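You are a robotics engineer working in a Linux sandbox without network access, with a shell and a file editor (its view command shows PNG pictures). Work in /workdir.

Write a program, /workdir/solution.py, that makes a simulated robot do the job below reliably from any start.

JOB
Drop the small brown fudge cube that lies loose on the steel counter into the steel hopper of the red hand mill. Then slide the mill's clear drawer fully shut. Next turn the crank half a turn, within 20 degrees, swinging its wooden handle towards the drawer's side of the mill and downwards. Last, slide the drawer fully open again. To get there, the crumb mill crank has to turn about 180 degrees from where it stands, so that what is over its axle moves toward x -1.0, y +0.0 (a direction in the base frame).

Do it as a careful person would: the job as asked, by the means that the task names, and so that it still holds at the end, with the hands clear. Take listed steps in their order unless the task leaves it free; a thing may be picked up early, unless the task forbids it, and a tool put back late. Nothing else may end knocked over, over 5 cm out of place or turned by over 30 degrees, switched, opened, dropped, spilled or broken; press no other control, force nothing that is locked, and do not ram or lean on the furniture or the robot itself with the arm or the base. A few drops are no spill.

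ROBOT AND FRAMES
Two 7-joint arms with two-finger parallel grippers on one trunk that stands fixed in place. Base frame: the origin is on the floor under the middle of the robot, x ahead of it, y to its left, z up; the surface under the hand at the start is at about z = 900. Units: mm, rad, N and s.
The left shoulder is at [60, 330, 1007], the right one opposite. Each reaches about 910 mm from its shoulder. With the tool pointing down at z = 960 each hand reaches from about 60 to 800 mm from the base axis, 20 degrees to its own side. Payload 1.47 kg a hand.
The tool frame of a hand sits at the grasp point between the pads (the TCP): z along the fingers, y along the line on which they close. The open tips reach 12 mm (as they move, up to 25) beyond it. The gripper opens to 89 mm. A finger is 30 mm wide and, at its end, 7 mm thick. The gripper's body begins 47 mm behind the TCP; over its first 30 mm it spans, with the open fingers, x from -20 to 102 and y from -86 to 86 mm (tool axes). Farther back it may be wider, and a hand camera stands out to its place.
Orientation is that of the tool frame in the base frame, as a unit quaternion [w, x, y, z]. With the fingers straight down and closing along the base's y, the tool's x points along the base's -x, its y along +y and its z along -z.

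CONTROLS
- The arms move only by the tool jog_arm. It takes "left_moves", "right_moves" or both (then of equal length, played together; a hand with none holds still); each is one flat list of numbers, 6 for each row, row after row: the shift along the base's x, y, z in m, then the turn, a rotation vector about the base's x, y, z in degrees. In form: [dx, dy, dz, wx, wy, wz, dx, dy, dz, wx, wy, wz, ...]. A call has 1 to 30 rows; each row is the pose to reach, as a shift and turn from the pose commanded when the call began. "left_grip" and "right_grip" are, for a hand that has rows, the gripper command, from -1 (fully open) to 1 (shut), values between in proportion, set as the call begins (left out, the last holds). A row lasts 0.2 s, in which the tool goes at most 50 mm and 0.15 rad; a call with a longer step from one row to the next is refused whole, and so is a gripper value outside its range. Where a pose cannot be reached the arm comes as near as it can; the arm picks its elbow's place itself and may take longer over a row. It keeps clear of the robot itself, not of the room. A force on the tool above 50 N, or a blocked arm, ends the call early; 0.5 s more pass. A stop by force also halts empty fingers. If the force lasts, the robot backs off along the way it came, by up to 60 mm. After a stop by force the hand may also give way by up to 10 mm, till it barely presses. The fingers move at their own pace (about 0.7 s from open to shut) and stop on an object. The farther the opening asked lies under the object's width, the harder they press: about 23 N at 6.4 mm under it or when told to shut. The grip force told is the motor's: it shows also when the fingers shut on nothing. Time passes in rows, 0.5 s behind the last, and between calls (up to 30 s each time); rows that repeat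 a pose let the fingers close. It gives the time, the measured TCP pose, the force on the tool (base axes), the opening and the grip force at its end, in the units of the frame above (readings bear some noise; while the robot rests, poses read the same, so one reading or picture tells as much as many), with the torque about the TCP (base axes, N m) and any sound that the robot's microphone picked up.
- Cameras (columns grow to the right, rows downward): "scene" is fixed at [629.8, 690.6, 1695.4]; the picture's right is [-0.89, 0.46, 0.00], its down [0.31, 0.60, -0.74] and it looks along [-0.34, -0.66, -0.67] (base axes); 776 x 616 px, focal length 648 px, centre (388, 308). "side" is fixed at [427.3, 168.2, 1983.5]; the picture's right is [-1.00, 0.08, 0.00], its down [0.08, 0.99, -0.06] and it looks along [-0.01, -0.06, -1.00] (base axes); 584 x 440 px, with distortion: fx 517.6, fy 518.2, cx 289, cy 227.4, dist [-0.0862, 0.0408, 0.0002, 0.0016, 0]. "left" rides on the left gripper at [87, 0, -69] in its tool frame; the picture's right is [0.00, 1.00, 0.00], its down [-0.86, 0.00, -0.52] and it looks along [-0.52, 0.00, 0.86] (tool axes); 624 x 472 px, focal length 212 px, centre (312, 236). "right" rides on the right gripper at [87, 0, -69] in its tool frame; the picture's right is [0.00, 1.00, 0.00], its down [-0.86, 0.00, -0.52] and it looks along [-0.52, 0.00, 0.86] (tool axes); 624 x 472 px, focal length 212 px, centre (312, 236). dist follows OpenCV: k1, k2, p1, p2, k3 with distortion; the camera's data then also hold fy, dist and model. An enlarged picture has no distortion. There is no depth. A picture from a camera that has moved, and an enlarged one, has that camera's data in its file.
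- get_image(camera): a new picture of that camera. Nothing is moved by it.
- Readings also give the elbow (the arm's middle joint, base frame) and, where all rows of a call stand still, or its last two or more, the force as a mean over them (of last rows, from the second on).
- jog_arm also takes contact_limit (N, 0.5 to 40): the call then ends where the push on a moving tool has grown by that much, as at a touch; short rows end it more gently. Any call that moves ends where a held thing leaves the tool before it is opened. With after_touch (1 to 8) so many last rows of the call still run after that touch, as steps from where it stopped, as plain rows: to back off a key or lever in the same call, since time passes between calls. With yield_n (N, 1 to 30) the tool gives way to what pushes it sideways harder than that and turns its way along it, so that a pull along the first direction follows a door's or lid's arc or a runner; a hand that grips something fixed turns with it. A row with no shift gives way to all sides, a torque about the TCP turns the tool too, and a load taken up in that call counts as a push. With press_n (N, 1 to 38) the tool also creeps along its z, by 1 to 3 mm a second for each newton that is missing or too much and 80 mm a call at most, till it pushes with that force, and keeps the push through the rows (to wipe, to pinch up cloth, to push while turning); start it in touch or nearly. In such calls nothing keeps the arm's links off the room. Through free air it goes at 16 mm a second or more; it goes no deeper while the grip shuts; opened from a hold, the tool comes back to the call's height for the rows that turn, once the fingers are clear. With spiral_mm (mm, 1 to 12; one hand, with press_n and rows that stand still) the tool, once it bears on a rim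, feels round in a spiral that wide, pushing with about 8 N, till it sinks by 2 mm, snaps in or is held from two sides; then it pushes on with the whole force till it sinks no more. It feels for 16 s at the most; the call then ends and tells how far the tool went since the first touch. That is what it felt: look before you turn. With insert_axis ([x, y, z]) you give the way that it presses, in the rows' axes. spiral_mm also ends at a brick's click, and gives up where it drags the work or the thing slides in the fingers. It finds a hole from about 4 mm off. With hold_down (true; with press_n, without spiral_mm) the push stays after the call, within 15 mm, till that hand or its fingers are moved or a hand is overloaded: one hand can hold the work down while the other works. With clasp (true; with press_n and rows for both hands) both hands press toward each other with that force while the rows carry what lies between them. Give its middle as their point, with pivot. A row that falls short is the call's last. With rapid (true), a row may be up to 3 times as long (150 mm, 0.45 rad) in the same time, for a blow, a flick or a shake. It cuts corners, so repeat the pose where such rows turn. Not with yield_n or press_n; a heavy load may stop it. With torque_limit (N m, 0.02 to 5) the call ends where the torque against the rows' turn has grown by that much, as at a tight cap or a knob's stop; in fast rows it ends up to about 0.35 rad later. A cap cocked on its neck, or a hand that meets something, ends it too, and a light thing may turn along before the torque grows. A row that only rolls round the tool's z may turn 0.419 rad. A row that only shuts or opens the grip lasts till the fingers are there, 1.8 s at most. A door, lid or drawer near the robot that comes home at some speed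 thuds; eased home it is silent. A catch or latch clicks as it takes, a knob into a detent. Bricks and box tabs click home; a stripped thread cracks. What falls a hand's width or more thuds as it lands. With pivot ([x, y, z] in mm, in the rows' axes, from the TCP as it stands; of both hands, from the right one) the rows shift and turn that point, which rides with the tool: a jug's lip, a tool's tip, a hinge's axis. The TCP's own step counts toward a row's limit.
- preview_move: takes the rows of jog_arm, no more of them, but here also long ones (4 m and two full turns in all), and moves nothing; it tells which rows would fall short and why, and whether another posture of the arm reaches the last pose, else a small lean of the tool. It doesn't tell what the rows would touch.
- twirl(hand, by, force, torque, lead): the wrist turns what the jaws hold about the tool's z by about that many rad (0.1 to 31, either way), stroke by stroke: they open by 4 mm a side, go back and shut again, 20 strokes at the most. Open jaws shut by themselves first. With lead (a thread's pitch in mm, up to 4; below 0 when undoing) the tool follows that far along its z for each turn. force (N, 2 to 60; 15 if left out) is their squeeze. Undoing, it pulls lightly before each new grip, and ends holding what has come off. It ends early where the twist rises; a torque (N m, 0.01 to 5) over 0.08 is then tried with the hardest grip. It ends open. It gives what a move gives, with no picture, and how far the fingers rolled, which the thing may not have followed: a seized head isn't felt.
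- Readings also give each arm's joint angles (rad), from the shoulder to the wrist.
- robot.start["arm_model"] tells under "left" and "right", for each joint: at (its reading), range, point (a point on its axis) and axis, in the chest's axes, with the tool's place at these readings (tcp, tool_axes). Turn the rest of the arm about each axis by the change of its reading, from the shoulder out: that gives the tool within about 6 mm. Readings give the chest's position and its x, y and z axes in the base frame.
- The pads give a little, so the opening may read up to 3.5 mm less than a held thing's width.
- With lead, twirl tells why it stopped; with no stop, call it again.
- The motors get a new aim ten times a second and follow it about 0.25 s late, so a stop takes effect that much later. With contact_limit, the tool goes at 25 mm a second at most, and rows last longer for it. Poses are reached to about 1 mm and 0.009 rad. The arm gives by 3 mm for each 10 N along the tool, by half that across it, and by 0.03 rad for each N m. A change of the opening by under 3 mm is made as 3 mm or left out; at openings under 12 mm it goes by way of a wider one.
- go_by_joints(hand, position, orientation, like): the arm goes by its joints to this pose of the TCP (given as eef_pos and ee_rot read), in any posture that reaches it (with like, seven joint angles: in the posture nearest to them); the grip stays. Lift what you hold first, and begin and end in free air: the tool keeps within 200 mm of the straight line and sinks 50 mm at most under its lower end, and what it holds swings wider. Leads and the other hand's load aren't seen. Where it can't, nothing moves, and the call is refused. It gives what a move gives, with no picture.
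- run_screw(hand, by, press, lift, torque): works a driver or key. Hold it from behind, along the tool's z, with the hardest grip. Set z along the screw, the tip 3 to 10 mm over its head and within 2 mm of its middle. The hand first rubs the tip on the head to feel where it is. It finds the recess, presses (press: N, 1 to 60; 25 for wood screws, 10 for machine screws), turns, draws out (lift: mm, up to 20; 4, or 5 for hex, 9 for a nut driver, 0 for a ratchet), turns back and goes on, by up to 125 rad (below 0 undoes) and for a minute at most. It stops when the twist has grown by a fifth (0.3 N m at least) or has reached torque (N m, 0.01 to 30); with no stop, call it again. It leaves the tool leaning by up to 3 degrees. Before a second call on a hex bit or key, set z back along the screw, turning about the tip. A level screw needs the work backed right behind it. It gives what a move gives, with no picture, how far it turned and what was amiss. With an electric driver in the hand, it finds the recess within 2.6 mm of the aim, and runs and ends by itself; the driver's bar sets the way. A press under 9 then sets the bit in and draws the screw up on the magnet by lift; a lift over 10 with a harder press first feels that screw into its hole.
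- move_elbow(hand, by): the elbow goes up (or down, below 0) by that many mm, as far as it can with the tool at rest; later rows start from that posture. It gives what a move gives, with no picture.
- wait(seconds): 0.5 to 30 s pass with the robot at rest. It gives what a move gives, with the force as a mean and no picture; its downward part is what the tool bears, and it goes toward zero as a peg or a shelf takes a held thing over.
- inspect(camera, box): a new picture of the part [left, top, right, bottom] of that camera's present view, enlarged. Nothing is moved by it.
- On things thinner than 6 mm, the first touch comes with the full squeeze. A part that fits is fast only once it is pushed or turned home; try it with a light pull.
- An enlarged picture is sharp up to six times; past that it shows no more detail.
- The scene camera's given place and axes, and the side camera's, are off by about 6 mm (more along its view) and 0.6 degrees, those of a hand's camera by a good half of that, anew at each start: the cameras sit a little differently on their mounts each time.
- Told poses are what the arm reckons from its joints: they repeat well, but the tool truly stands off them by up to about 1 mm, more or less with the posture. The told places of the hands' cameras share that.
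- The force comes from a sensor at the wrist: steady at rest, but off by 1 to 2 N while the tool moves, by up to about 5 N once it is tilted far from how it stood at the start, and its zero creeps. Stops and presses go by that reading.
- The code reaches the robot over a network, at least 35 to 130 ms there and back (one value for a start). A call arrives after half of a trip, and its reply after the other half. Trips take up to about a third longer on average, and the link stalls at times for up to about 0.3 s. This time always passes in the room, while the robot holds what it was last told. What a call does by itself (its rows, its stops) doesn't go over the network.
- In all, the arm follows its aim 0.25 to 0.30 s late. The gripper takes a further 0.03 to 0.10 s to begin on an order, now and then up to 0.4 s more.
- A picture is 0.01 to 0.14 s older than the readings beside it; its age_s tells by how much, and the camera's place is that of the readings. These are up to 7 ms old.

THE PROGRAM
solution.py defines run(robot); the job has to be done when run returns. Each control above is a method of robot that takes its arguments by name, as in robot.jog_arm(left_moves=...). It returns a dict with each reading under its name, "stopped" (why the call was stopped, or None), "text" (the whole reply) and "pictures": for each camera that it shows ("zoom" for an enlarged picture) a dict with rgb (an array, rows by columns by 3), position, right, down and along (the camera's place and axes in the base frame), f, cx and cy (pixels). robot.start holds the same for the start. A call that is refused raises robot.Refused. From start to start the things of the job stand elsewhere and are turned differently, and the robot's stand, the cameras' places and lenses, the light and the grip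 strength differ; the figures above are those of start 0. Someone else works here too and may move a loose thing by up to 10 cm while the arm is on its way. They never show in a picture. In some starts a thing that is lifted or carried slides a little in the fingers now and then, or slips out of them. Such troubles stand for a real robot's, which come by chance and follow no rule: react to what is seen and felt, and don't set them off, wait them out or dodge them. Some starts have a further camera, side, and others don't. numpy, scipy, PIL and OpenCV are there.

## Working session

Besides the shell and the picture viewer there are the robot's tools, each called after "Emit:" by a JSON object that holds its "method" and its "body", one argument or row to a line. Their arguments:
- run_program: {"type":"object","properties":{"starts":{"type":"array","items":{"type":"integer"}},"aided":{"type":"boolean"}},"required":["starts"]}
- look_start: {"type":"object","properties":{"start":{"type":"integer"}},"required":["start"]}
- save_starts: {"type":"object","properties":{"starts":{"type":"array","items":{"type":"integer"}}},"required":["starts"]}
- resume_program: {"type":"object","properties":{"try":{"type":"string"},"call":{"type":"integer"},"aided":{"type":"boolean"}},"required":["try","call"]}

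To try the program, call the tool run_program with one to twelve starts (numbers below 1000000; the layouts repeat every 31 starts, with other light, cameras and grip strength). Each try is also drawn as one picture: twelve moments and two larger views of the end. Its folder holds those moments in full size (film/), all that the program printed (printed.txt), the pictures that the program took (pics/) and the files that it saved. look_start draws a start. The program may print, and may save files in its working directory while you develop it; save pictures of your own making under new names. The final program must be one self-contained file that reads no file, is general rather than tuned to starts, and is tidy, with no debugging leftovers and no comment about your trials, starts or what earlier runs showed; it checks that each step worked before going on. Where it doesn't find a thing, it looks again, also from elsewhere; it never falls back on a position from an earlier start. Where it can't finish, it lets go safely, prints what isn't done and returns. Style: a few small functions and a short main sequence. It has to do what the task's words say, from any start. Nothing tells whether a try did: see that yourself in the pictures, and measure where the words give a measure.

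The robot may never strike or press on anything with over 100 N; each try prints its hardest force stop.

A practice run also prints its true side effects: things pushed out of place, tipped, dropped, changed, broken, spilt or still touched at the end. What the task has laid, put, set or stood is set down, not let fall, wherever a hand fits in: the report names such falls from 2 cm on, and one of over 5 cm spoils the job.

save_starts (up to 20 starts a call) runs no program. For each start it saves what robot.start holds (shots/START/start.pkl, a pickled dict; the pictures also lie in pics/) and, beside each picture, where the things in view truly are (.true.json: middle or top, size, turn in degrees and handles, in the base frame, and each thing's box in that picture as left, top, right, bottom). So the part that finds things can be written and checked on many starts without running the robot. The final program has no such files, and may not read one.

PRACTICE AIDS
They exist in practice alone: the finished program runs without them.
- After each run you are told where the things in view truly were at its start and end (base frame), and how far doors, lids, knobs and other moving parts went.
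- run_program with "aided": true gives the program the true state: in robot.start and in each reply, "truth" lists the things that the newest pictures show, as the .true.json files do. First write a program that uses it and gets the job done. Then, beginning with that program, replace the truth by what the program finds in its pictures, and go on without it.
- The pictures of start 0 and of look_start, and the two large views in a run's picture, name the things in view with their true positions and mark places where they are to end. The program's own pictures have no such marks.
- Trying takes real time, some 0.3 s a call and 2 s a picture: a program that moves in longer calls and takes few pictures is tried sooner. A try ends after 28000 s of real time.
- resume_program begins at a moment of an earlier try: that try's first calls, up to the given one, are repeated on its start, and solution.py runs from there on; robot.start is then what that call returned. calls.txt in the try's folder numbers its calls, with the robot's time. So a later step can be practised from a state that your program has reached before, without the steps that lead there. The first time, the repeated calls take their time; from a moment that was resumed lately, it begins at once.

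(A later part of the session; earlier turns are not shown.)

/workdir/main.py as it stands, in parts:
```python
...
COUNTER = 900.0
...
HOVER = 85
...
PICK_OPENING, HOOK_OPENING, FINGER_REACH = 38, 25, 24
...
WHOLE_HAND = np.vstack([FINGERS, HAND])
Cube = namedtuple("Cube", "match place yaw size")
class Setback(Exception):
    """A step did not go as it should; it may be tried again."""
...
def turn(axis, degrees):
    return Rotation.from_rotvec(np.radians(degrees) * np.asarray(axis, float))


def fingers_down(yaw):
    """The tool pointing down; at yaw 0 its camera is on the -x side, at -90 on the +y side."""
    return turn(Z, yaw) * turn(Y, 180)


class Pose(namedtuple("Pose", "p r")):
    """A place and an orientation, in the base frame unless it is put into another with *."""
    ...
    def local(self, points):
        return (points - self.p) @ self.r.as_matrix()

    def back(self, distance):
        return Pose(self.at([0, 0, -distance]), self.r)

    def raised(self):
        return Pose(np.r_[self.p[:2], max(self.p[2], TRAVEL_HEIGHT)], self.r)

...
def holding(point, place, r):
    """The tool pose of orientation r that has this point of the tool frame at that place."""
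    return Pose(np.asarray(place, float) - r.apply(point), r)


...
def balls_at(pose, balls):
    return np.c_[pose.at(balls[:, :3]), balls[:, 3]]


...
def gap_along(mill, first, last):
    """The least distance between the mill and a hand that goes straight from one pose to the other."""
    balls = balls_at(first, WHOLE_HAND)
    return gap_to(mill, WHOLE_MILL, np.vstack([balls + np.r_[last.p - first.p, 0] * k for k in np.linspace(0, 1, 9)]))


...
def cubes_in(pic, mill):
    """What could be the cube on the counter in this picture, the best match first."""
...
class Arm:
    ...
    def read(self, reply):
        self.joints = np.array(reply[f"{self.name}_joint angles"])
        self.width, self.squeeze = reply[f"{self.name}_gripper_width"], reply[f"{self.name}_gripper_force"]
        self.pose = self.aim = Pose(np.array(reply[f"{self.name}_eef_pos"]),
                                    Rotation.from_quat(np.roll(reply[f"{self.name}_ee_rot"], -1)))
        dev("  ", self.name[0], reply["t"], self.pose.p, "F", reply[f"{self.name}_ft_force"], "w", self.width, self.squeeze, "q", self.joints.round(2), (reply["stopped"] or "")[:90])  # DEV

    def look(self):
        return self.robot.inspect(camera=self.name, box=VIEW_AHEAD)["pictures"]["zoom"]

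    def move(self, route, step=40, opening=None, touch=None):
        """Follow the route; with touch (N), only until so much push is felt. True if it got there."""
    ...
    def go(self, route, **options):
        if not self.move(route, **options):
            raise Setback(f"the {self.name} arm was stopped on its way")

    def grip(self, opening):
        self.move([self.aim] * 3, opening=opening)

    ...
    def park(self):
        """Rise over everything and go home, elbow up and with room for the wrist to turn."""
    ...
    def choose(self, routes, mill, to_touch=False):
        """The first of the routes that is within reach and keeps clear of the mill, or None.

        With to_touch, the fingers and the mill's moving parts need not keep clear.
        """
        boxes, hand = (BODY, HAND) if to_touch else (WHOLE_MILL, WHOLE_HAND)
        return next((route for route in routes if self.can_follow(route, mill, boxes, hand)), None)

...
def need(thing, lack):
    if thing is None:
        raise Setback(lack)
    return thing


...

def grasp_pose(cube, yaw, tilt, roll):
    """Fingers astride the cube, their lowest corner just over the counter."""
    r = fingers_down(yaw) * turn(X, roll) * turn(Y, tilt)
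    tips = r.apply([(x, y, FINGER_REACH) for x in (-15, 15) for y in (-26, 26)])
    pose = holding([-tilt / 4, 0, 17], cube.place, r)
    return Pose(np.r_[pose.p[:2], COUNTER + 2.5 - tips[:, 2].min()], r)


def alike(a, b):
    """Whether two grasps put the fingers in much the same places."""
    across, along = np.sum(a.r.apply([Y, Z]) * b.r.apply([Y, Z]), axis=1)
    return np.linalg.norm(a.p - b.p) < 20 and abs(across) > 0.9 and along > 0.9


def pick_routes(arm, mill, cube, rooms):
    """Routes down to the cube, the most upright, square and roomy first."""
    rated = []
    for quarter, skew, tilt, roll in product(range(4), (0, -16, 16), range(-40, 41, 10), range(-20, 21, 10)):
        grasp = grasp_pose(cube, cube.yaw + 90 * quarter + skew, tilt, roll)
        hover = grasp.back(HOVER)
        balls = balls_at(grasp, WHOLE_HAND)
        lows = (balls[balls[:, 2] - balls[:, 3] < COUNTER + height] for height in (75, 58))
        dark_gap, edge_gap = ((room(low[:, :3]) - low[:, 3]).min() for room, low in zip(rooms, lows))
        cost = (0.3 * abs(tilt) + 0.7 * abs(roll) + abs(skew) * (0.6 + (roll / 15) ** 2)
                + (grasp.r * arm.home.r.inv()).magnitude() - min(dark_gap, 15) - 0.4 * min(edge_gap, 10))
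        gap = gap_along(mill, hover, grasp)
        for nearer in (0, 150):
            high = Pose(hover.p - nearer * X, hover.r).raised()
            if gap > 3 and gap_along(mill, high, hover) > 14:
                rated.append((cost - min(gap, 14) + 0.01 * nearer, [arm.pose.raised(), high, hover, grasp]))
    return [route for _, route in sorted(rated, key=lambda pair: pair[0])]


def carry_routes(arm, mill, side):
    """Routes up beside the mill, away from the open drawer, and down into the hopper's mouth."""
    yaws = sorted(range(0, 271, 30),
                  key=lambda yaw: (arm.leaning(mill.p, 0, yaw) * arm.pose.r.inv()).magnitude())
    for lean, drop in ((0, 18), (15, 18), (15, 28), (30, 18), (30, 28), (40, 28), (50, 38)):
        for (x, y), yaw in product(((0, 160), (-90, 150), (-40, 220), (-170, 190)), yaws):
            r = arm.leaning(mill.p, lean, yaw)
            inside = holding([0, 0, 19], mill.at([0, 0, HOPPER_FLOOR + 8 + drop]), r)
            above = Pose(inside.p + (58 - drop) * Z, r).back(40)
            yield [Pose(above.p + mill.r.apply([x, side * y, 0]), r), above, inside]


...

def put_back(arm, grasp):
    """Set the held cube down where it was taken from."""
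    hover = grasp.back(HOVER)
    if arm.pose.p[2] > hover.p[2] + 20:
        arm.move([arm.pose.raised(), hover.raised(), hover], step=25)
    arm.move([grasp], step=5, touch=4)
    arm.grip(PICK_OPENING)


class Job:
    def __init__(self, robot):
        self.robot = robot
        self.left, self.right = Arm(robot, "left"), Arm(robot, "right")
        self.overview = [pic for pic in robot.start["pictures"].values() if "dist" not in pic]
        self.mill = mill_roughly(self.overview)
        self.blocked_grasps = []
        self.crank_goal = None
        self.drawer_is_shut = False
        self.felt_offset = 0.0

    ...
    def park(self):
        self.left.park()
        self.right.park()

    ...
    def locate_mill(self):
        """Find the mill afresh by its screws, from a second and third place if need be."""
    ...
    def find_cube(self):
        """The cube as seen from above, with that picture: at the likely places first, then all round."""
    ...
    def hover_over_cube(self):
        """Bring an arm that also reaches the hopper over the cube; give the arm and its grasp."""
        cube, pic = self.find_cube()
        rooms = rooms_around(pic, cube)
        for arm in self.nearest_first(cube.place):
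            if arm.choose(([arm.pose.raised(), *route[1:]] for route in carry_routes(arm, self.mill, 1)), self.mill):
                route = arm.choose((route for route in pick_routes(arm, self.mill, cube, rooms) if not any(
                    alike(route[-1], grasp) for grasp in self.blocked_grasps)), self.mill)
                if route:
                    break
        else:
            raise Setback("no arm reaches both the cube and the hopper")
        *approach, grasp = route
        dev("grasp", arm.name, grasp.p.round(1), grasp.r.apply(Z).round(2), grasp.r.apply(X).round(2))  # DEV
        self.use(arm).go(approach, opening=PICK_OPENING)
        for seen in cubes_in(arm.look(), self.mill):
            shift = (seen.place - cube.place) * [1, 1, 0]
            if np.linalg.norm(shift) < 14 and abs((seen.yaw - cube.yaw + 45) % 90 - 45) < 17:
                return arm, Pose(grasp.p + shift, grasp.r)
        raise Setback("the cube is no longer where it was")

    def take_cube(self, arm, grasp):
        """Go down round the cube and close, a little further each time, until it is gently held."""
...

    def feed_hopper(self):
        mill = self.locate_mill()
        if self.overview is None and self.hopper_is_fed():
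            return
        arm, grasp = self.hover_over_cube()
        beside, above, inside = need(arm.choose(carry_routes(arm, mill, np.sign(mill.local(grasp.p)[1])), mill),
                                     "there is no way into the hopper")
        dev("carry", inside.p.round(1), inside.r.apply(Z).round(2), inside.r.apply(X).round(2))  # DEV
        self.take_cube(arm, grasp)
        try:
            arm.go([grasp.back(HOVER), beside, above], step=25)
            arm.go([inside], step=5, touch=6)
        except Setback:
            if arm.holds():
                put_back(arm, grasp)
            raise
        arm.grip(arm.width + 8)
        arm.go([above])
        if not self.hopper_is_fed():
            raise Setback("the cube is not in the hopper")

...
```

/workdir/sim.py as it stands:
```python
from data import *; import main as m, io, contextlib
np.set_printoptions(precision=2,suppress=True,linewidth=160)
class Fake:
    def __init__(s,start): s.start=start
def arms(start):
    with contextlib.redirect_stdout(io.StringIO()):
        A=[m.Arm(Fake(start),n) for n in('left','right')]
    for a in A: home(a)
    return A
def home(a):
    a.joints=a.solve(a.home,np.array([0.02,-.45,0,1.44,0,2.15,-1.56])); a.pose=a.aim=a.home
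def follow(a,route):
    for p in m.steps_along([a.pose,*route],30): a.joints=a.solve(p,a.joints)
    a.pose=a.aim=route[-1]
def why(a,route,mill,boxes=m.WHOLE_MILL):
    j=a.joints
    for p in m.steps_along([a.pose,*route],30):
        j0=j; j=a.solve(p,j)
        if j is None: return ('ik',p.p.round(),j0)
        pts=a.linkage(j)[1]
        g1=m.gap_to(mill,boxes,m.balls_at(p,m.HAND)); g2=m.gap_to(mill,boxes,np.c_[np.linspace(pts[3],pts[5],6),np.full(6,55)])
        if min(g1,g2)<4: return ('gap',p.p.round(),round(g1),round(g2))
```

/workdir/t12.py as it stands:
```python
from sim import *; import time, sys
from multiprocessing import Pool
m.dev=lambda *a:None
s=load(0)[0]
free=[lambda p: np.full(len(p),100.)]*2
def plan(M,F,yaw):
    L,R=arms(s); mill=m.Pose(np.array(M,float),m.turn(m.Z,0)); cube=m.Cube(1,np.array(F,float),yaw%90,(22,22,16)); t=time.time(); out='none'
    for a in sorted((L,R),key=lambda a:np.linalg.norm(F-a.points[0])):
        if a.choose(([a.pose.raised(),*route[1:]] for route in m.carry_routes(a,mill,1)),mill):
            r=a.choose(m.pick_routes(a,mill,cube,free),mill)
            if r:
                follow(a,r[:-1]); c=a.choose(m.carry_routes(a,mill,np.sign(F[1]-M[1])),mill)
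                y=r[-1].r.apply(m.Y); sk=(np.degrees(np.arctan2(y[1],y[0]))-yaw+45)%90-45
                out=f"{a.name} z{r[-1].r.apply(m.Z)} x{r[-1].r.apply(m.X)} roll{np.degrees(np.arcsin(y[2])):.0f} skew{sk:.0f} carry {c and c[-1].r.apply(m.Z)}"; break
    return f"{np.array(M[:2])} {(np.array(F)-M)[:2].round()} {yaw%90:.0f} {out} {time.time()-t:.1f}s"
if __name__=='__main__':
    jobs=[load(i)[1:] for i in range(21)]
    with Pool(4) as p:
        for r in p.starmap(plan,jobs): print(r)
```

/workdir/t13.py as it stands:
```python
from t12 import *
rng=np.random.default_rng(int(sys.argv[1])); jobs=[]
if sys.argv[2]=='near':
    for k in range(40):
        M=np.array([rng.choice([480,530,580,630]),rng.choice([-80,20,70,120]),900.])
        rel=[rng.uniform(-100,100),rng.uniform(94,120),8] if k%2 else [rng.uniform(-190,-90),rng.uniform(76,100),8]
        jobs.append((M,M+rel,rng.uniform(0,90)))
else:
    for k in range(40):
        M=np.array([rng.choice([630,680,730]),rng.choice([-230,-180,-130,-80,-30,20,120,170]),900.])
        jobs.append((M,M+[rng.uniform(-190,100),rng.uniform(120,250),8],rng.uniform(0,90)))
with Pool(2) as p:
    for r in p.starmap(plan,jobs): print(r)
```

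View /workdir/v/a.png

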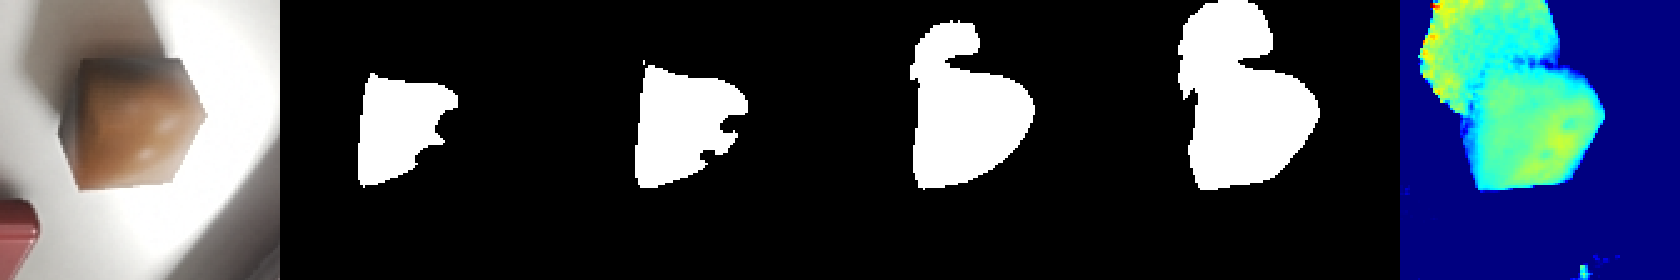

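```bash
cd /workdir && cp main.py main_v17.py && python - <<'E'
s=open('main.py').read()
def sub(a,b,new):
    global s
    i=s.index(a); j=s.index(b,i); s=s[:i]+new+s[j:]
sub('def grasp_pose','def alike','''def grasp_pose(cube, yaw, tilt, roll, offset):
    """Fingers astride the cube, offset along their width, their lowest corner just over the counter."""
    r = fingers_down(yaw) * turn(X, roll) * turn(Y, tilt)
    tips = r.apply([(x, y, FINGER_REACH) for x in (-15, 15) for y in (-26, 26)])
    pose = holding([offset - tilt / 4, 0, 17], cube.place, r)
    return Pose(np.r_[pose.p[:2], COUNTER + 2.5 - tips[:, 2].min()], r)


''')
sub('def pick_routes','def carry_routes','''def pick_routes(arm, mill, cube, rooms):
    """Routes down to the cube, the most upright, square and roomy first."""
    rated = []
    for yaw, skew, tilt, roll, offset in product((0, 90, 180, 270), (0, -16, 16, -32, 32, 45),
                                                 range(-40, 41, 10), range(-20, 21, 10), (0, -9, 9)):
        if (roll and (offset or abs(skew) + abs(roll) > 26)) or offset * tilt < 0:
            continue
        grasp = grasp_pose(cube, cube.yaw + yaw + skew, tilt, roll, offset)
        hover = grasp.back(HOVER)
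        balls = balls_at(grasp, WHOLE_HAND)
        lows = (balls[balls[:, 2] - balls[:, 3] < COUNTER + height] for height in (75, 58))
        dark_gap, edge_gap = ((room(low[:, :3]) - low[:, 3]).min() for room, low in zip(rooms, lows))
        cost = (0.3 * abs(tilt) + 0.7 * abs(roll) + 0.7 * abs(skew) + 1.5 * abs(offset)
                + (grasp.r * arm.home.r.inv()).magnitude() - min(dark_gap, 15) - 0.4 * min(edge_gap, 10))
        gap = gap_along(mill, hover, grasp)
        for nearer in (0, 150):
            high = Pose(hover.p - nearer * X, hover.r).raised()
            if gap > 3 and gap_along(mill, high, hover) > 14:
                rated.append((cost - min(gap, 14) + 0.01 * nearer, [arm.pose.raised(), high, hover, grasp]))
    return [route for _, route in sorted(rated, key=lambda pair: pair[0])]


''')
sub('        for seen in cubes_in(arm.look(), self.mill):','    def feed_hopper','''        for seen in cubes_in(arm.look(), self.mill):
            shift = (seen.place - cube.place) * [1, 1, 0]
            if np.linalg.norm(shift) < 14:
                return arm, Pose(grasp.p + shift, grasp.r) if seen.match > 0.7 else grasp
        raise Setback("the cube is no longer where it was")

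''')
s=s.replace('''        *approach, grasp = route
''','''        *approach, grasp = route
        self.tried_grasps.append(grasp)
''')
s=s.replace('''        else:
            raise Setback("no arm reaches both''','''        else:
            self.tried_grasps.clear()
            raise Setback("no arm reaches both''')
s=s.replace('blocked_grasps','tried_grasps')
s=s.replace('''def put_back(arm, grasp):''','''def take_cube(arm, grasp):
    """Go down round the cube and close, a little further each time, until it is gently held."""
    arm.go([grasp], step=5, touch=5)
    slope = abs(grasp.r.apply(Y)[2])
    opening = 29 + 4 * slope
    arm.move([Pose(grasp.p - 7 * slope * Z, grasp.r)] * 3, step=0.5, opening=opening, touch=3)
    while arm.squeeze < 2.5:
        if arm.squeeze > 0.6:
            arm.grip(opening + 4)  # a small change of the opening has to go by way of a wider one
            opening -= 0.9
        else:
            opening -= 3.05
        if opening < 11:
            raise Setback("the fingers missed the cube")
        arm.grip(opening)


def put_back(arm, grasp):''')
s=s.replace('''        beside, above, inside = need(arm.choose(carry_routes(arm, mill, np.sign(mill.local(grasp.p)[1])), mill),
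                                     "there is no way into the hopper")
''','''        side = np.sign(mill.local(grasp.p)[1])
        beside, above, inside = need(arm.choose(carry_routes(arm, mill, side), mill), "there is no way into the hopper")
''')
s=s.replace('''        self.take_cube(arm, grasp)
''','''        take_cube(arm, grasp)
        if arm.width > 25:
            arm.move([Pose(grasp.p + mill.r.apply([0, 50 * side, 1]), grasp.r)], step=4, touch=4)
            arm.grip(PICK_OPENING)
            raise Setback("the cube could only be taken by its corners, and was drawn aside")
''')
open('main.py','w').write(s)
E
python -c "import main"; timeout 560 python t13.py 1 near | cut -c1-130
```

```text
[530.  70.] [-95.  79.] 85 none 0.5s
[480.  20.] [-15. 116.] 37 left z[ 0.06 -0.37 -0.93] x[-0.82 -0.54  0.16] roll-20 skew0 carry [ 0.  0. -1.] 0.4s
[580.  70.] [-187.   94.] 48 left z[ 0.01 -0.24 -0.97] x[-0.68 -0.72  0.17] roll-10 skew0 carry [ 0.23 -0.12 -0.97] 1.2s
[630.  20.] [ 58. 102.] 41 left z[-0.04 -0.5  -0.87] x[ 0.06  0.86 -0.5 ] roll-0 skew45 carry [ 0.23 -0.12 -0.97] 1.3s
[630. -80.] [-150.   81.] 24 left z[ 0.02 -0.17 -0.98] x[ 0.13 -0.98  0.17] roll0 skew-16 carry [ 0.41 -0.29 -0.87] 1.3s
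[480. 120.] [-44. 107.] 88 left z[-0.01 -0.34 -0.94] x[ 0.03  0.94 -0.34] roll0 skew0 carry [-0. -0. -1.] 0.3s
[580. 120.] [-118.   89.] 25 left z[ 0.03 -0.17 -0.98] x[ 0.15 -0.97  0.17] roll0 skew-16 carry [ 0.24 -0.1  -0.97] 1.7s
[580. -80.] [ 94. 107.] 10 none 2.7s
[530.  70.] [-112.   91.] 83 left z[-0.04 -0.34 -0.94] x[-0.12 -0.93  0.34] roll0 skew0 carry [ 0.  0. -1.] 0.3s
[530. -80.] [  6. 106.] 6 left z[-0.06 -0.34 -0.94] x[ 0.17  0.92 -0.34] roll-0 skew-16 carry [ 0.2  -0.17 -0.97] 0.6s
[530.  70.] [-105.   90.] 23 left z[ 0.06 -0.5  -0.87] x[ 0.11 -0.86  0.5 ] roll0 skew-16 carry [-0.  0. -1.] 0.3s
[530. 120.] [  2. 107.] 68 left z[-0.19 -0.46 -0.87] x[ 0.33  0.8  -0.5 ] roll0 skew-0 carry [-0. -0. -1.] 0.3s
[480. -80.] [-108.   92.] 71 left z[-0.11 -0.32 -0.94] x[-0.31 -0.89  0.34] roll0 skew0 carry [ 0.19 -0.18 -0.97] 1.2s
[630. -80.] [60. 99.] 7 left z[-0.08 -0.49 -0.87] x[ 0.13  0.86 -0.5 ] roll-0 skew-16 carry [ 0.41 -0.29 -0.87] 1.3s
[480. 120.] [-104.   97.] 42 left z[ 0.36 -0.13 -0.93] x[0.69 0.71 0.16] roll20 skew-0 carry [-0. -0. -1.] 0.4s
[580.  20.] [-99. 111.] 65 left z[-0.07 -0.16 -0.98] x[-0.42 -0.89  0.17] roll0 skew0 carry [ 0.22 -0.13 -0.97] 1.2s
[530. 120.] [-162.   81.] 58 left z[-0.05 -0.17 -0.98] x[-0.28 -0.94  0.17] roll-0 skew16 carry [ 0.  0. -1.] 0.3s
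[630. 120.] [93. 98.] 43 left z[ 0.11 -0.36 -0.93] x[ 0.76  0.63 -0.16] roll20 skew-0 carry [ 0.24 -0.09 -0.97] 1.2s
[530. 120.] [-148.   90.] 2 left z[ 0.01 -0.17 -0.98] x[ 0.04 -0.98  0.17] roll-0 skew-0 carry [ 0.  0. -1.] 0.3s
[530.  70.] [ 84. 115.] 80 left z[-0.06 -0.34 -0.94] x[ 0.17  0.92 -0.34] roll0 skew0 carry [-0. -0. -1.] 0.4s
[480.  70.] [-165.   94.] 19 left z[ 0.06 -0.16 -0.98] x[ 0.32 -0.93  0.17] roll0 skew-0 carry [-0.  0. -1.] 0.3s
[630. 120.] [-87. 115.] 15 left z[ 0.29 -0.59 -0.75] x[ 0.09 -0.77  0.63] roll-10 skew0 carry [ 0.24 -0.09 -0.97] 1.4s
[480.  20.] [-158.   93.] 16 left z[ 0.05 -0.17 -0.98] x[ 0.27 -0.95  0.17] roll0 skew0 carry [-0.  0. -1.] 0.3s
[580.  20.] [-99. 101.] 38 left z[ 0.34 -0.16 -0.93] x[0.74 0.65 0.16] roll20 skew0 carry [ 0.22 -0.13 -0.97] 1.5s
[580. -80.] [-127.   85.] 65 right z[ 0.14 -0.2  -0.97] x[ 0.18  0.97 -0.17] roll10 skew16 carry [ 0.23  0.11 -0.97] 2.9s
[580.  70.] [-14. 117.] 57 left z[ 0.05 -0.24 -0.97] x[ 0.56  0.81 -0.17] roll10 skew0 carry [ 0.23 -0.12 -0.97] 1.3s
[480. 120.] [-156.   89.] 18 left z[ 0.05 -0.17 -0.98] x[ 0.3  -0.94  0.17] roll0 skew0 carry [-0.  0. -1.] 0.3s
[630. 120.] [-51. 101.] 7 left z[ 0.11 -0.36 -0.93] x[ 0.21  0.92 -0.34] roll10 skew-16 carry [ 0.24 -0.09 -0.97] 1.2s
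[630.  20.] [-114.   93.] 12 left z[ 0.03 -0.17 -0.98] x[ 0.2  -0.96  0.17] roll-0 skew0 carry [ 0.23 -0.12 -0.97] 1.2s
[480.  20.] [-16. 111.] 41 left z[-0.48 -0.42 -0.77] x[ 0.58  0.5  -0.64] roll0 skew0 carry [-0. -0. -1.] 0.4s
[480.  70.] [-106.   93.] 33 left z[ 0.19 -0.29 -0.94] x[-0.84 -0.54 -0.  ] roll-20 skew0 carry [ 0.  0. -1.] 0.3s
[530.  20.] [-26.  97.] 18 left z[-0.12 -0.49 -0.87] x[ 0.21  0.84 -0.5 ] roll0 skew-32 carry [ 0.22 -0.14 -0.97] 2.1s
[530.  20.] [-159.   84.] 52 left z[-0.07 -0.16 -0.98] x[-0.37 -0.91  0.17] roll-0 skew16 carry [ 0.22 -0.14 -0.97] 2.1s
[480. 120.] [ 55. 115.] 68 left z[-0.13 -0.32 -0.94] x[ 0.35  0.87 -0.34] roll-0 skew0 carry [-0. -0. -1.] 0.3s
[580.  70.] [-98.  93.] 45 left z[-0.11 -0.49 -0.87] x[-0.19 -0.84  0.5 ] roll-0 skew32 carry [ 0.23 -0.12 -0.97] 1.3s
[580. -80.] [ -2. 100.] 12 none 2.6s
[630.  70.] [-111.   83.] 69 left z[-0.03 -0.34 -0.94] x[-0.08 -0.94  0.34] roll0 skew16 carry [ 0.24 -0.11 -0.97] 1.2s
[630.  70.] [-70. 119.] 36 left z[ 0.06 -0.37 -0.93] x[-0.83 -0.53  0.16] roll-20 skew0 carry [ 0.24 -0.11 -0.97] 1.3s
[580.  20.] [-105.   79.] 66 none 0.9s
[580. -80.] [-22. 100.] 76 none 2.6s
```

```bash
cd /workdir && cat > t22.py <<'E'
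from t12 import *
from collections import Counter
for M,rel,yaw in (([580,-80,900.],[-2,100,8],12),([580,-80,900.],[94,107,8],10),([530,70,900.],[-95,79,8],85),([580,20,900.],[-105,79,8],66)):
    M=np.array(M); F=M+rel
    L,R=arms(s); mill=m.Pose(M,m.turn(m.Z,0)); cube=m.Cube(1,F,yaw,(22,22,16))
    for a in (L,R):
        c=a.choose(([a.pose.raised(),*route[1:]] for route in m.carry_routes(a,mill,1)),mill)
        rs=m.pick_routes(a,mill,cube,free)
        print(M,rel,a.name,'carry',bool(c),'n',len(rs),Counter(str(why(a,r,mill) and why(a,r,mill)[0]) for r in rs[:40]))
    if not c or a is L:
        pass
M=np.array([580,-80,900.]); mill=m.Pose(M,m.turn(m.Z,0)); L,R=arms(s)
for route in list(m.carry_routes(L,mill,1))[::40][:8]:
    print(why(L,[L.pose.raised(),*route[1:]],mill), [np.linalg.norm(p.back(m.WRIST_SETBACK).p-L.points[0]).round() for p in route])
E
python t22.py
```

```text
[580. -80. 900.] [-2, 100, 8] left carry False n 20 Counter({'None': 12, 'ik': 8})
[580. -80. 900.] [-2, 100, 8] right carry True n 20 Counter({'ik': 20})
[580. -80. 900.] [94, 107, 8] left carry False n 364 Counter({'ik': 37, 'None': 3})
[580. -80. 900.] [94, 107, 8] right carry True n 364 Counter({'ik': 40})
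[530.  70. 900.] [-95, 79, 8] left carry True n 0 Counter()
[530.  70. 900.] [-95, 79, 8] right carry True n 0 Counter()
[580.  20. 900.] [-105, 79, 8] left carry True n 0 Counter()
[580.  20. 900.] [-105, 79, 8] right carry True n 0 Counter()
('ik', array([ 514.,   16., 1216.]), array([ 0.39,  0.48,  0.43,  0.65, -0.22,  2.04, -1.  ])) [np.float64(720.0), np.float64(790.0), np.float64(749.0)]
('ik', array([ 568.,  -71., 1188.]), array([ 0.41,  0.5 ,  0.46,  0.81, -0.25,  1.62, -0.96])) [np.float64(653.0), np.float64(718.0), np.float64(684.0)]
('ik', array([ 568.,  -71., 1188.]), array([ 0.41,  0.5 ,  0.46,  0.81, -0.25,  1.62, -0.96])) [np.float64(653.0), np.float64(718.0), np.float64(689.0)]
('gap', array([ 567.,  -70., 1132.]), 3, 157) [np.float64(579.0), np.float64(641.0), np.float64(616.0)]
('gap', array([ 573.,  -74., 1117.]), -5, 141) [np.float64(579.0), np.float64(641.0), np.float64(621.0)]
('gap', array([ 570.,  -72., 1116.]), -2, 134) [np.float64(528.0), np.float64(587.0), np.float64(574.0)]
('gap', array([ 569.,  -71., 1123.]), -2, 135) [np.float64(476.0), np.float64(535.0), np.float64(535.0)]
```

```bash
cd /workdir && cat > exp1.py <<'E'

def run(robot):
    job = Job(robot); job.park(); mill = job.locate_mill(); arm = job.left
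    for k, (tilt, way) in enumerate(((0, -1), (25, 1), (-25, -1), (35, 1))):
        cube, pic = job.find_cube()
        r = fingers_down(90) * turn(Y, tilt)
        top = cube.place + cube.size[2] / 2 * Z
        g = holding([-np.sign(tilt) * 15, 0, FINGER_REACH + 1], top, r)
        arm.go([arm.pose.raised(), g.back(60).raised(), g.back(60)], opening=0)
        arm.go([Pose(g.p + 8 * Z, r)], step=10)
        ok = arm.move([Pose(g.p - 6 * Z, r)], step=0.8, touch=2)
        z = arm.pose.p[2] - g.p[2]
        arm.move([Pose(arm.pose.p - 1.0 * Z, r), Pose(arm.pose.p - 1.0 * Z + 45 * way * Y, r)], step=4, touch=8)
        arm.move([arm.aim.back(60)]); job.park()
        after, _ = job.find_cube()
        print("drag tilt", tilt, "way", way, "touch", not ok, round(z, 1), "moved", (after.place - cube.place).round(), cube.yaw, after.yaw, after.size)
    for skew, tilt, offset in ((45, 30, 9), (32, 30, 9), (26, 20, 0), (16, 0, 9)):
        cube, pic = job.find_cube()
        routes = []
        for q in range(4):
            g = grasp_pose(cube, cube.yaw + 90*q + skew, tilt, 0, offset)
            routes.append([arm.pose.raised(), g.back(HOVER).raised(), g.back(HOVER), g])
        routes.sort(key=lambda r: (r[-1].r * arm.pose.r.inv()).magnitude())
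        routes = [r for r in routes if r[-1].r.apply(Z)[0] > -0.05] or routes
        *appr, g = arm.choose(routes, mill)
        arm.go(appr, opening=38)
        seen = cubes_in(arm.look(), mill)[0]
        g = Pose(g.p + (seen.place - cube.place)*[1,1,0], g.r)
        try:
            take_cube(arm, g)
            print("skew", skew, tilt, offset, "held", arm.width, arm.squeeze, end=" ")
            ok = arm.move([g.back(15)], step=10); arm.read(robot.wait(seconds=10)); print(" lifted", ok, arm.width, arm.squeeze)
            arm.move([g], step=5, touch=4)
        except Setback as e:
            print("skew", skew, e)
        if skew == 16:
            arm.grip(0); print("hard", arm.width, arm.squeeze); arm.read(robot.wait(seconds=5)); print("hard", arm.width, arm.squeeze)
            arm.grip(30); arm.grip(20.3); print("after", arm.width, arm.squeeze)
        arm.grip(38); arm.go([g.back(HOVER)]); job.park()
E
cat main.py exp1.py > solution.py
```

```text
(no output)
```

Emit:
{"method": "run_program", "body": {
  "starts": [0,1]
}}

```text
start 0: the program ran to its end; ended at 228 s after 145 calls; force stops 0; side effects: none; picture: runs/018_start0/film.png
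truly, at the start (base frame, mm): fudge piece middle [360.0, 363.0, 908.0], turned 171.0 degrees; crumb mill hopper top [530.0, 120.0, 1065.0], turned -90.0 degrees; crumb mill drawer middle [426.0, 120.0, 939.0], slid to 90.0 (shut 0.0, open 90.0); crumb mill crank middle [530.0, 107.0, 1036.0], turned to 0.0 degrees (shut 0.0, open 360.0); crumb mill middle [530.0, 120.0, 1017.0], turned -90.0 degrees
truly, at the end (base frame, mm): fudge piece middle [366.0, 362.0, 908.0], turned -166.0 degrees; crumb mill hopper top [530.0, 119.0, 1065.0], turned -89.0 degrees; crumb mill drawer middle [427.0, 117.0, 939.0], slid to 89.5 (shut 0.0, open 90.0); crumb mill crank middle [530.0, 105.0, 1036.0], turned to -0.0 degrees (shut 0.0, open 360.0); citrus press lever middle [665.0, -440.0, 1280.0], turned to 80.0 degrees (shut 80.0, open 0.0); juice beaker middle [428.0, -250.0, 937.0], turned -180.0 degrees; induction plate heat dial middle [489.0, 440.0, 937.0], turned to 210.0 degrees (shut 210.0, open 0.0); crumb mill middle [530.0, 119.0, 1017.0], turned -89.0 degrees
truly, parts that move: crumb mill drawer slides from 0 (shut) to 90 (open) mm: 90 at the start, 89.5 to 90 on the way, 89.5 at the end; crumb mill crank turns from 0 (shut) to 360 (open) degrees: 0 at the start, 0 to 0 on the way, -0 at the end; induction plate heat dial turns from 210 (shut) to 0 (open) degrees: 210 at the start, 210 to 210 on the way, 210 at the end; citrus press lever turns from 80 (shut) to 0 (open) degrees: 80 at the start, 80 to 80 on the way, 80 at the end; sugar cupboard door turns from 0 (shut) to 110 (open) degrees: 0 at the start, 0 to 0 on the way, 0 at the end
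drag tilt 0 way -1 touch True -0.8 moved [  0. -41.   0.] 80 80 (22, 22, 16)
drag tilt 25 way 1 touch True -1.0 moved [ 0. 31.  0.] 80 80 (22, 22, 16)
drag tilt -25 way -1 touch True -1.0 moved [ -0. -37.   0.] 80 80 (22, 22, 16)
drag tilt 35 way 1 touch True -1.0 moved [ 1. 41.  0.] 80 80 (22, 22, 16)
skew 45 30 9 held 30.4 3.0  lifted True 30.4 2.3
skew 32 30 9 held 29.5 3.5  lifted True 29.5 3.1
skew 26 20 0 held 28.0 7.3  lifted True 28.0 6.6
skew 16 0 9 held 21.6 2.9  lifted True 21.6 3.2
hard 20.4 19.6
hard 20.4 20.1
after 21.6 3.0

start 1: the program ran to its end; ended at 231 s after 151 calls; force stops 0; side effects: none; picture: runs/018_start1/film.png
truly, at the start (base frame, mm): fudge piece middle [386.0, 200.0, 908.0], turned -116.0 degrees; crumb mill hopper top [580.0, 20.0, 1065.0], turned -90.0 degrees; crumb mill drawer middle [476.0, 20.0, 939.0], slid to 90.0 (shut 0.0, open 90.0); crumb mill crank middle [580.0, 6.0, 1036.0], turned to 0.0 degrees (shut 0.0, open 360.0); crumb mill middle [580.0, 20.0, 1017.0], turned -90.0 degrees
truly, at the end (base frame, mm): fudge piece middle [386.0, 205.0, 908.0], turned -98.0 degrees; crumb mill hopper top [580.0, 20.0, 1065.0], turned -90.0 degrees; crumb mill drawer middle [476.0, 20.0, 939.0], slid to 90.0 (shut 0.0, open 90.0); crumb mill crank middle [580.0, 6.0, 1036.0], turned to 0.0 degrees (shut 0.0, open 360.0); juice beaker middle [478.0, -350.0, 937.0], turned 180.0 degrees; induction plate heat dial middle [539.0, 340.0, 937.0], turned to 210.0 degrees (shut 210.0, open 0.0)
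truly, parts that move: crumb mill drawer slides from 0 (shut) to 90 (open) mm: 90 at the start, 90 to 90 on the way, 90 at the end; crumb mill crank turns from 0 (shut) to 360 (open) degrees: 0 at the start, 0 to 0 on the way, 0 at the end; induction plate heat dial turns from 210 (shut) to 0 (open) degrees: 210 at the start, 210 to 210 on the way, 210 at the end; sugar cupboard door turns from 0 (shut) to 110 (open) degrees: 0 at the start, 0 to 0 on the way, 0 at the end
drag tilt 0 way -1 touch True -1.0 moved [  1. -37.   0.] 64 64 (22, 22, 16)
drag tilt 25 way 1 touch True -1.0 moved [-0. 42.  0.] 64 64 (22, 22, 16)
drag tilt -25 way -1 touch True -0.8 moved [  1. -43.   0.] 68 64 (22, 22, 16)
drag tilt 35 way 1 touch True -1.0 moved [-1. 46.  0.] 64 64 (22, 22, 16)
skew 45 30 9 held 30.4 3.2  lifted True 30.4 2.0
skew 32 30 9 held 29.6 2.9  lifted True 29.1 3.3
skew 26 20 0 held 28.9 3.8  lifted True 28.9 4.0
skew 16 0 9 held 22.4 4.0  lifted True 22.4 3.6
hard 20.0 22.0
hard 20.0 22.0
after 21.3 2.4
```

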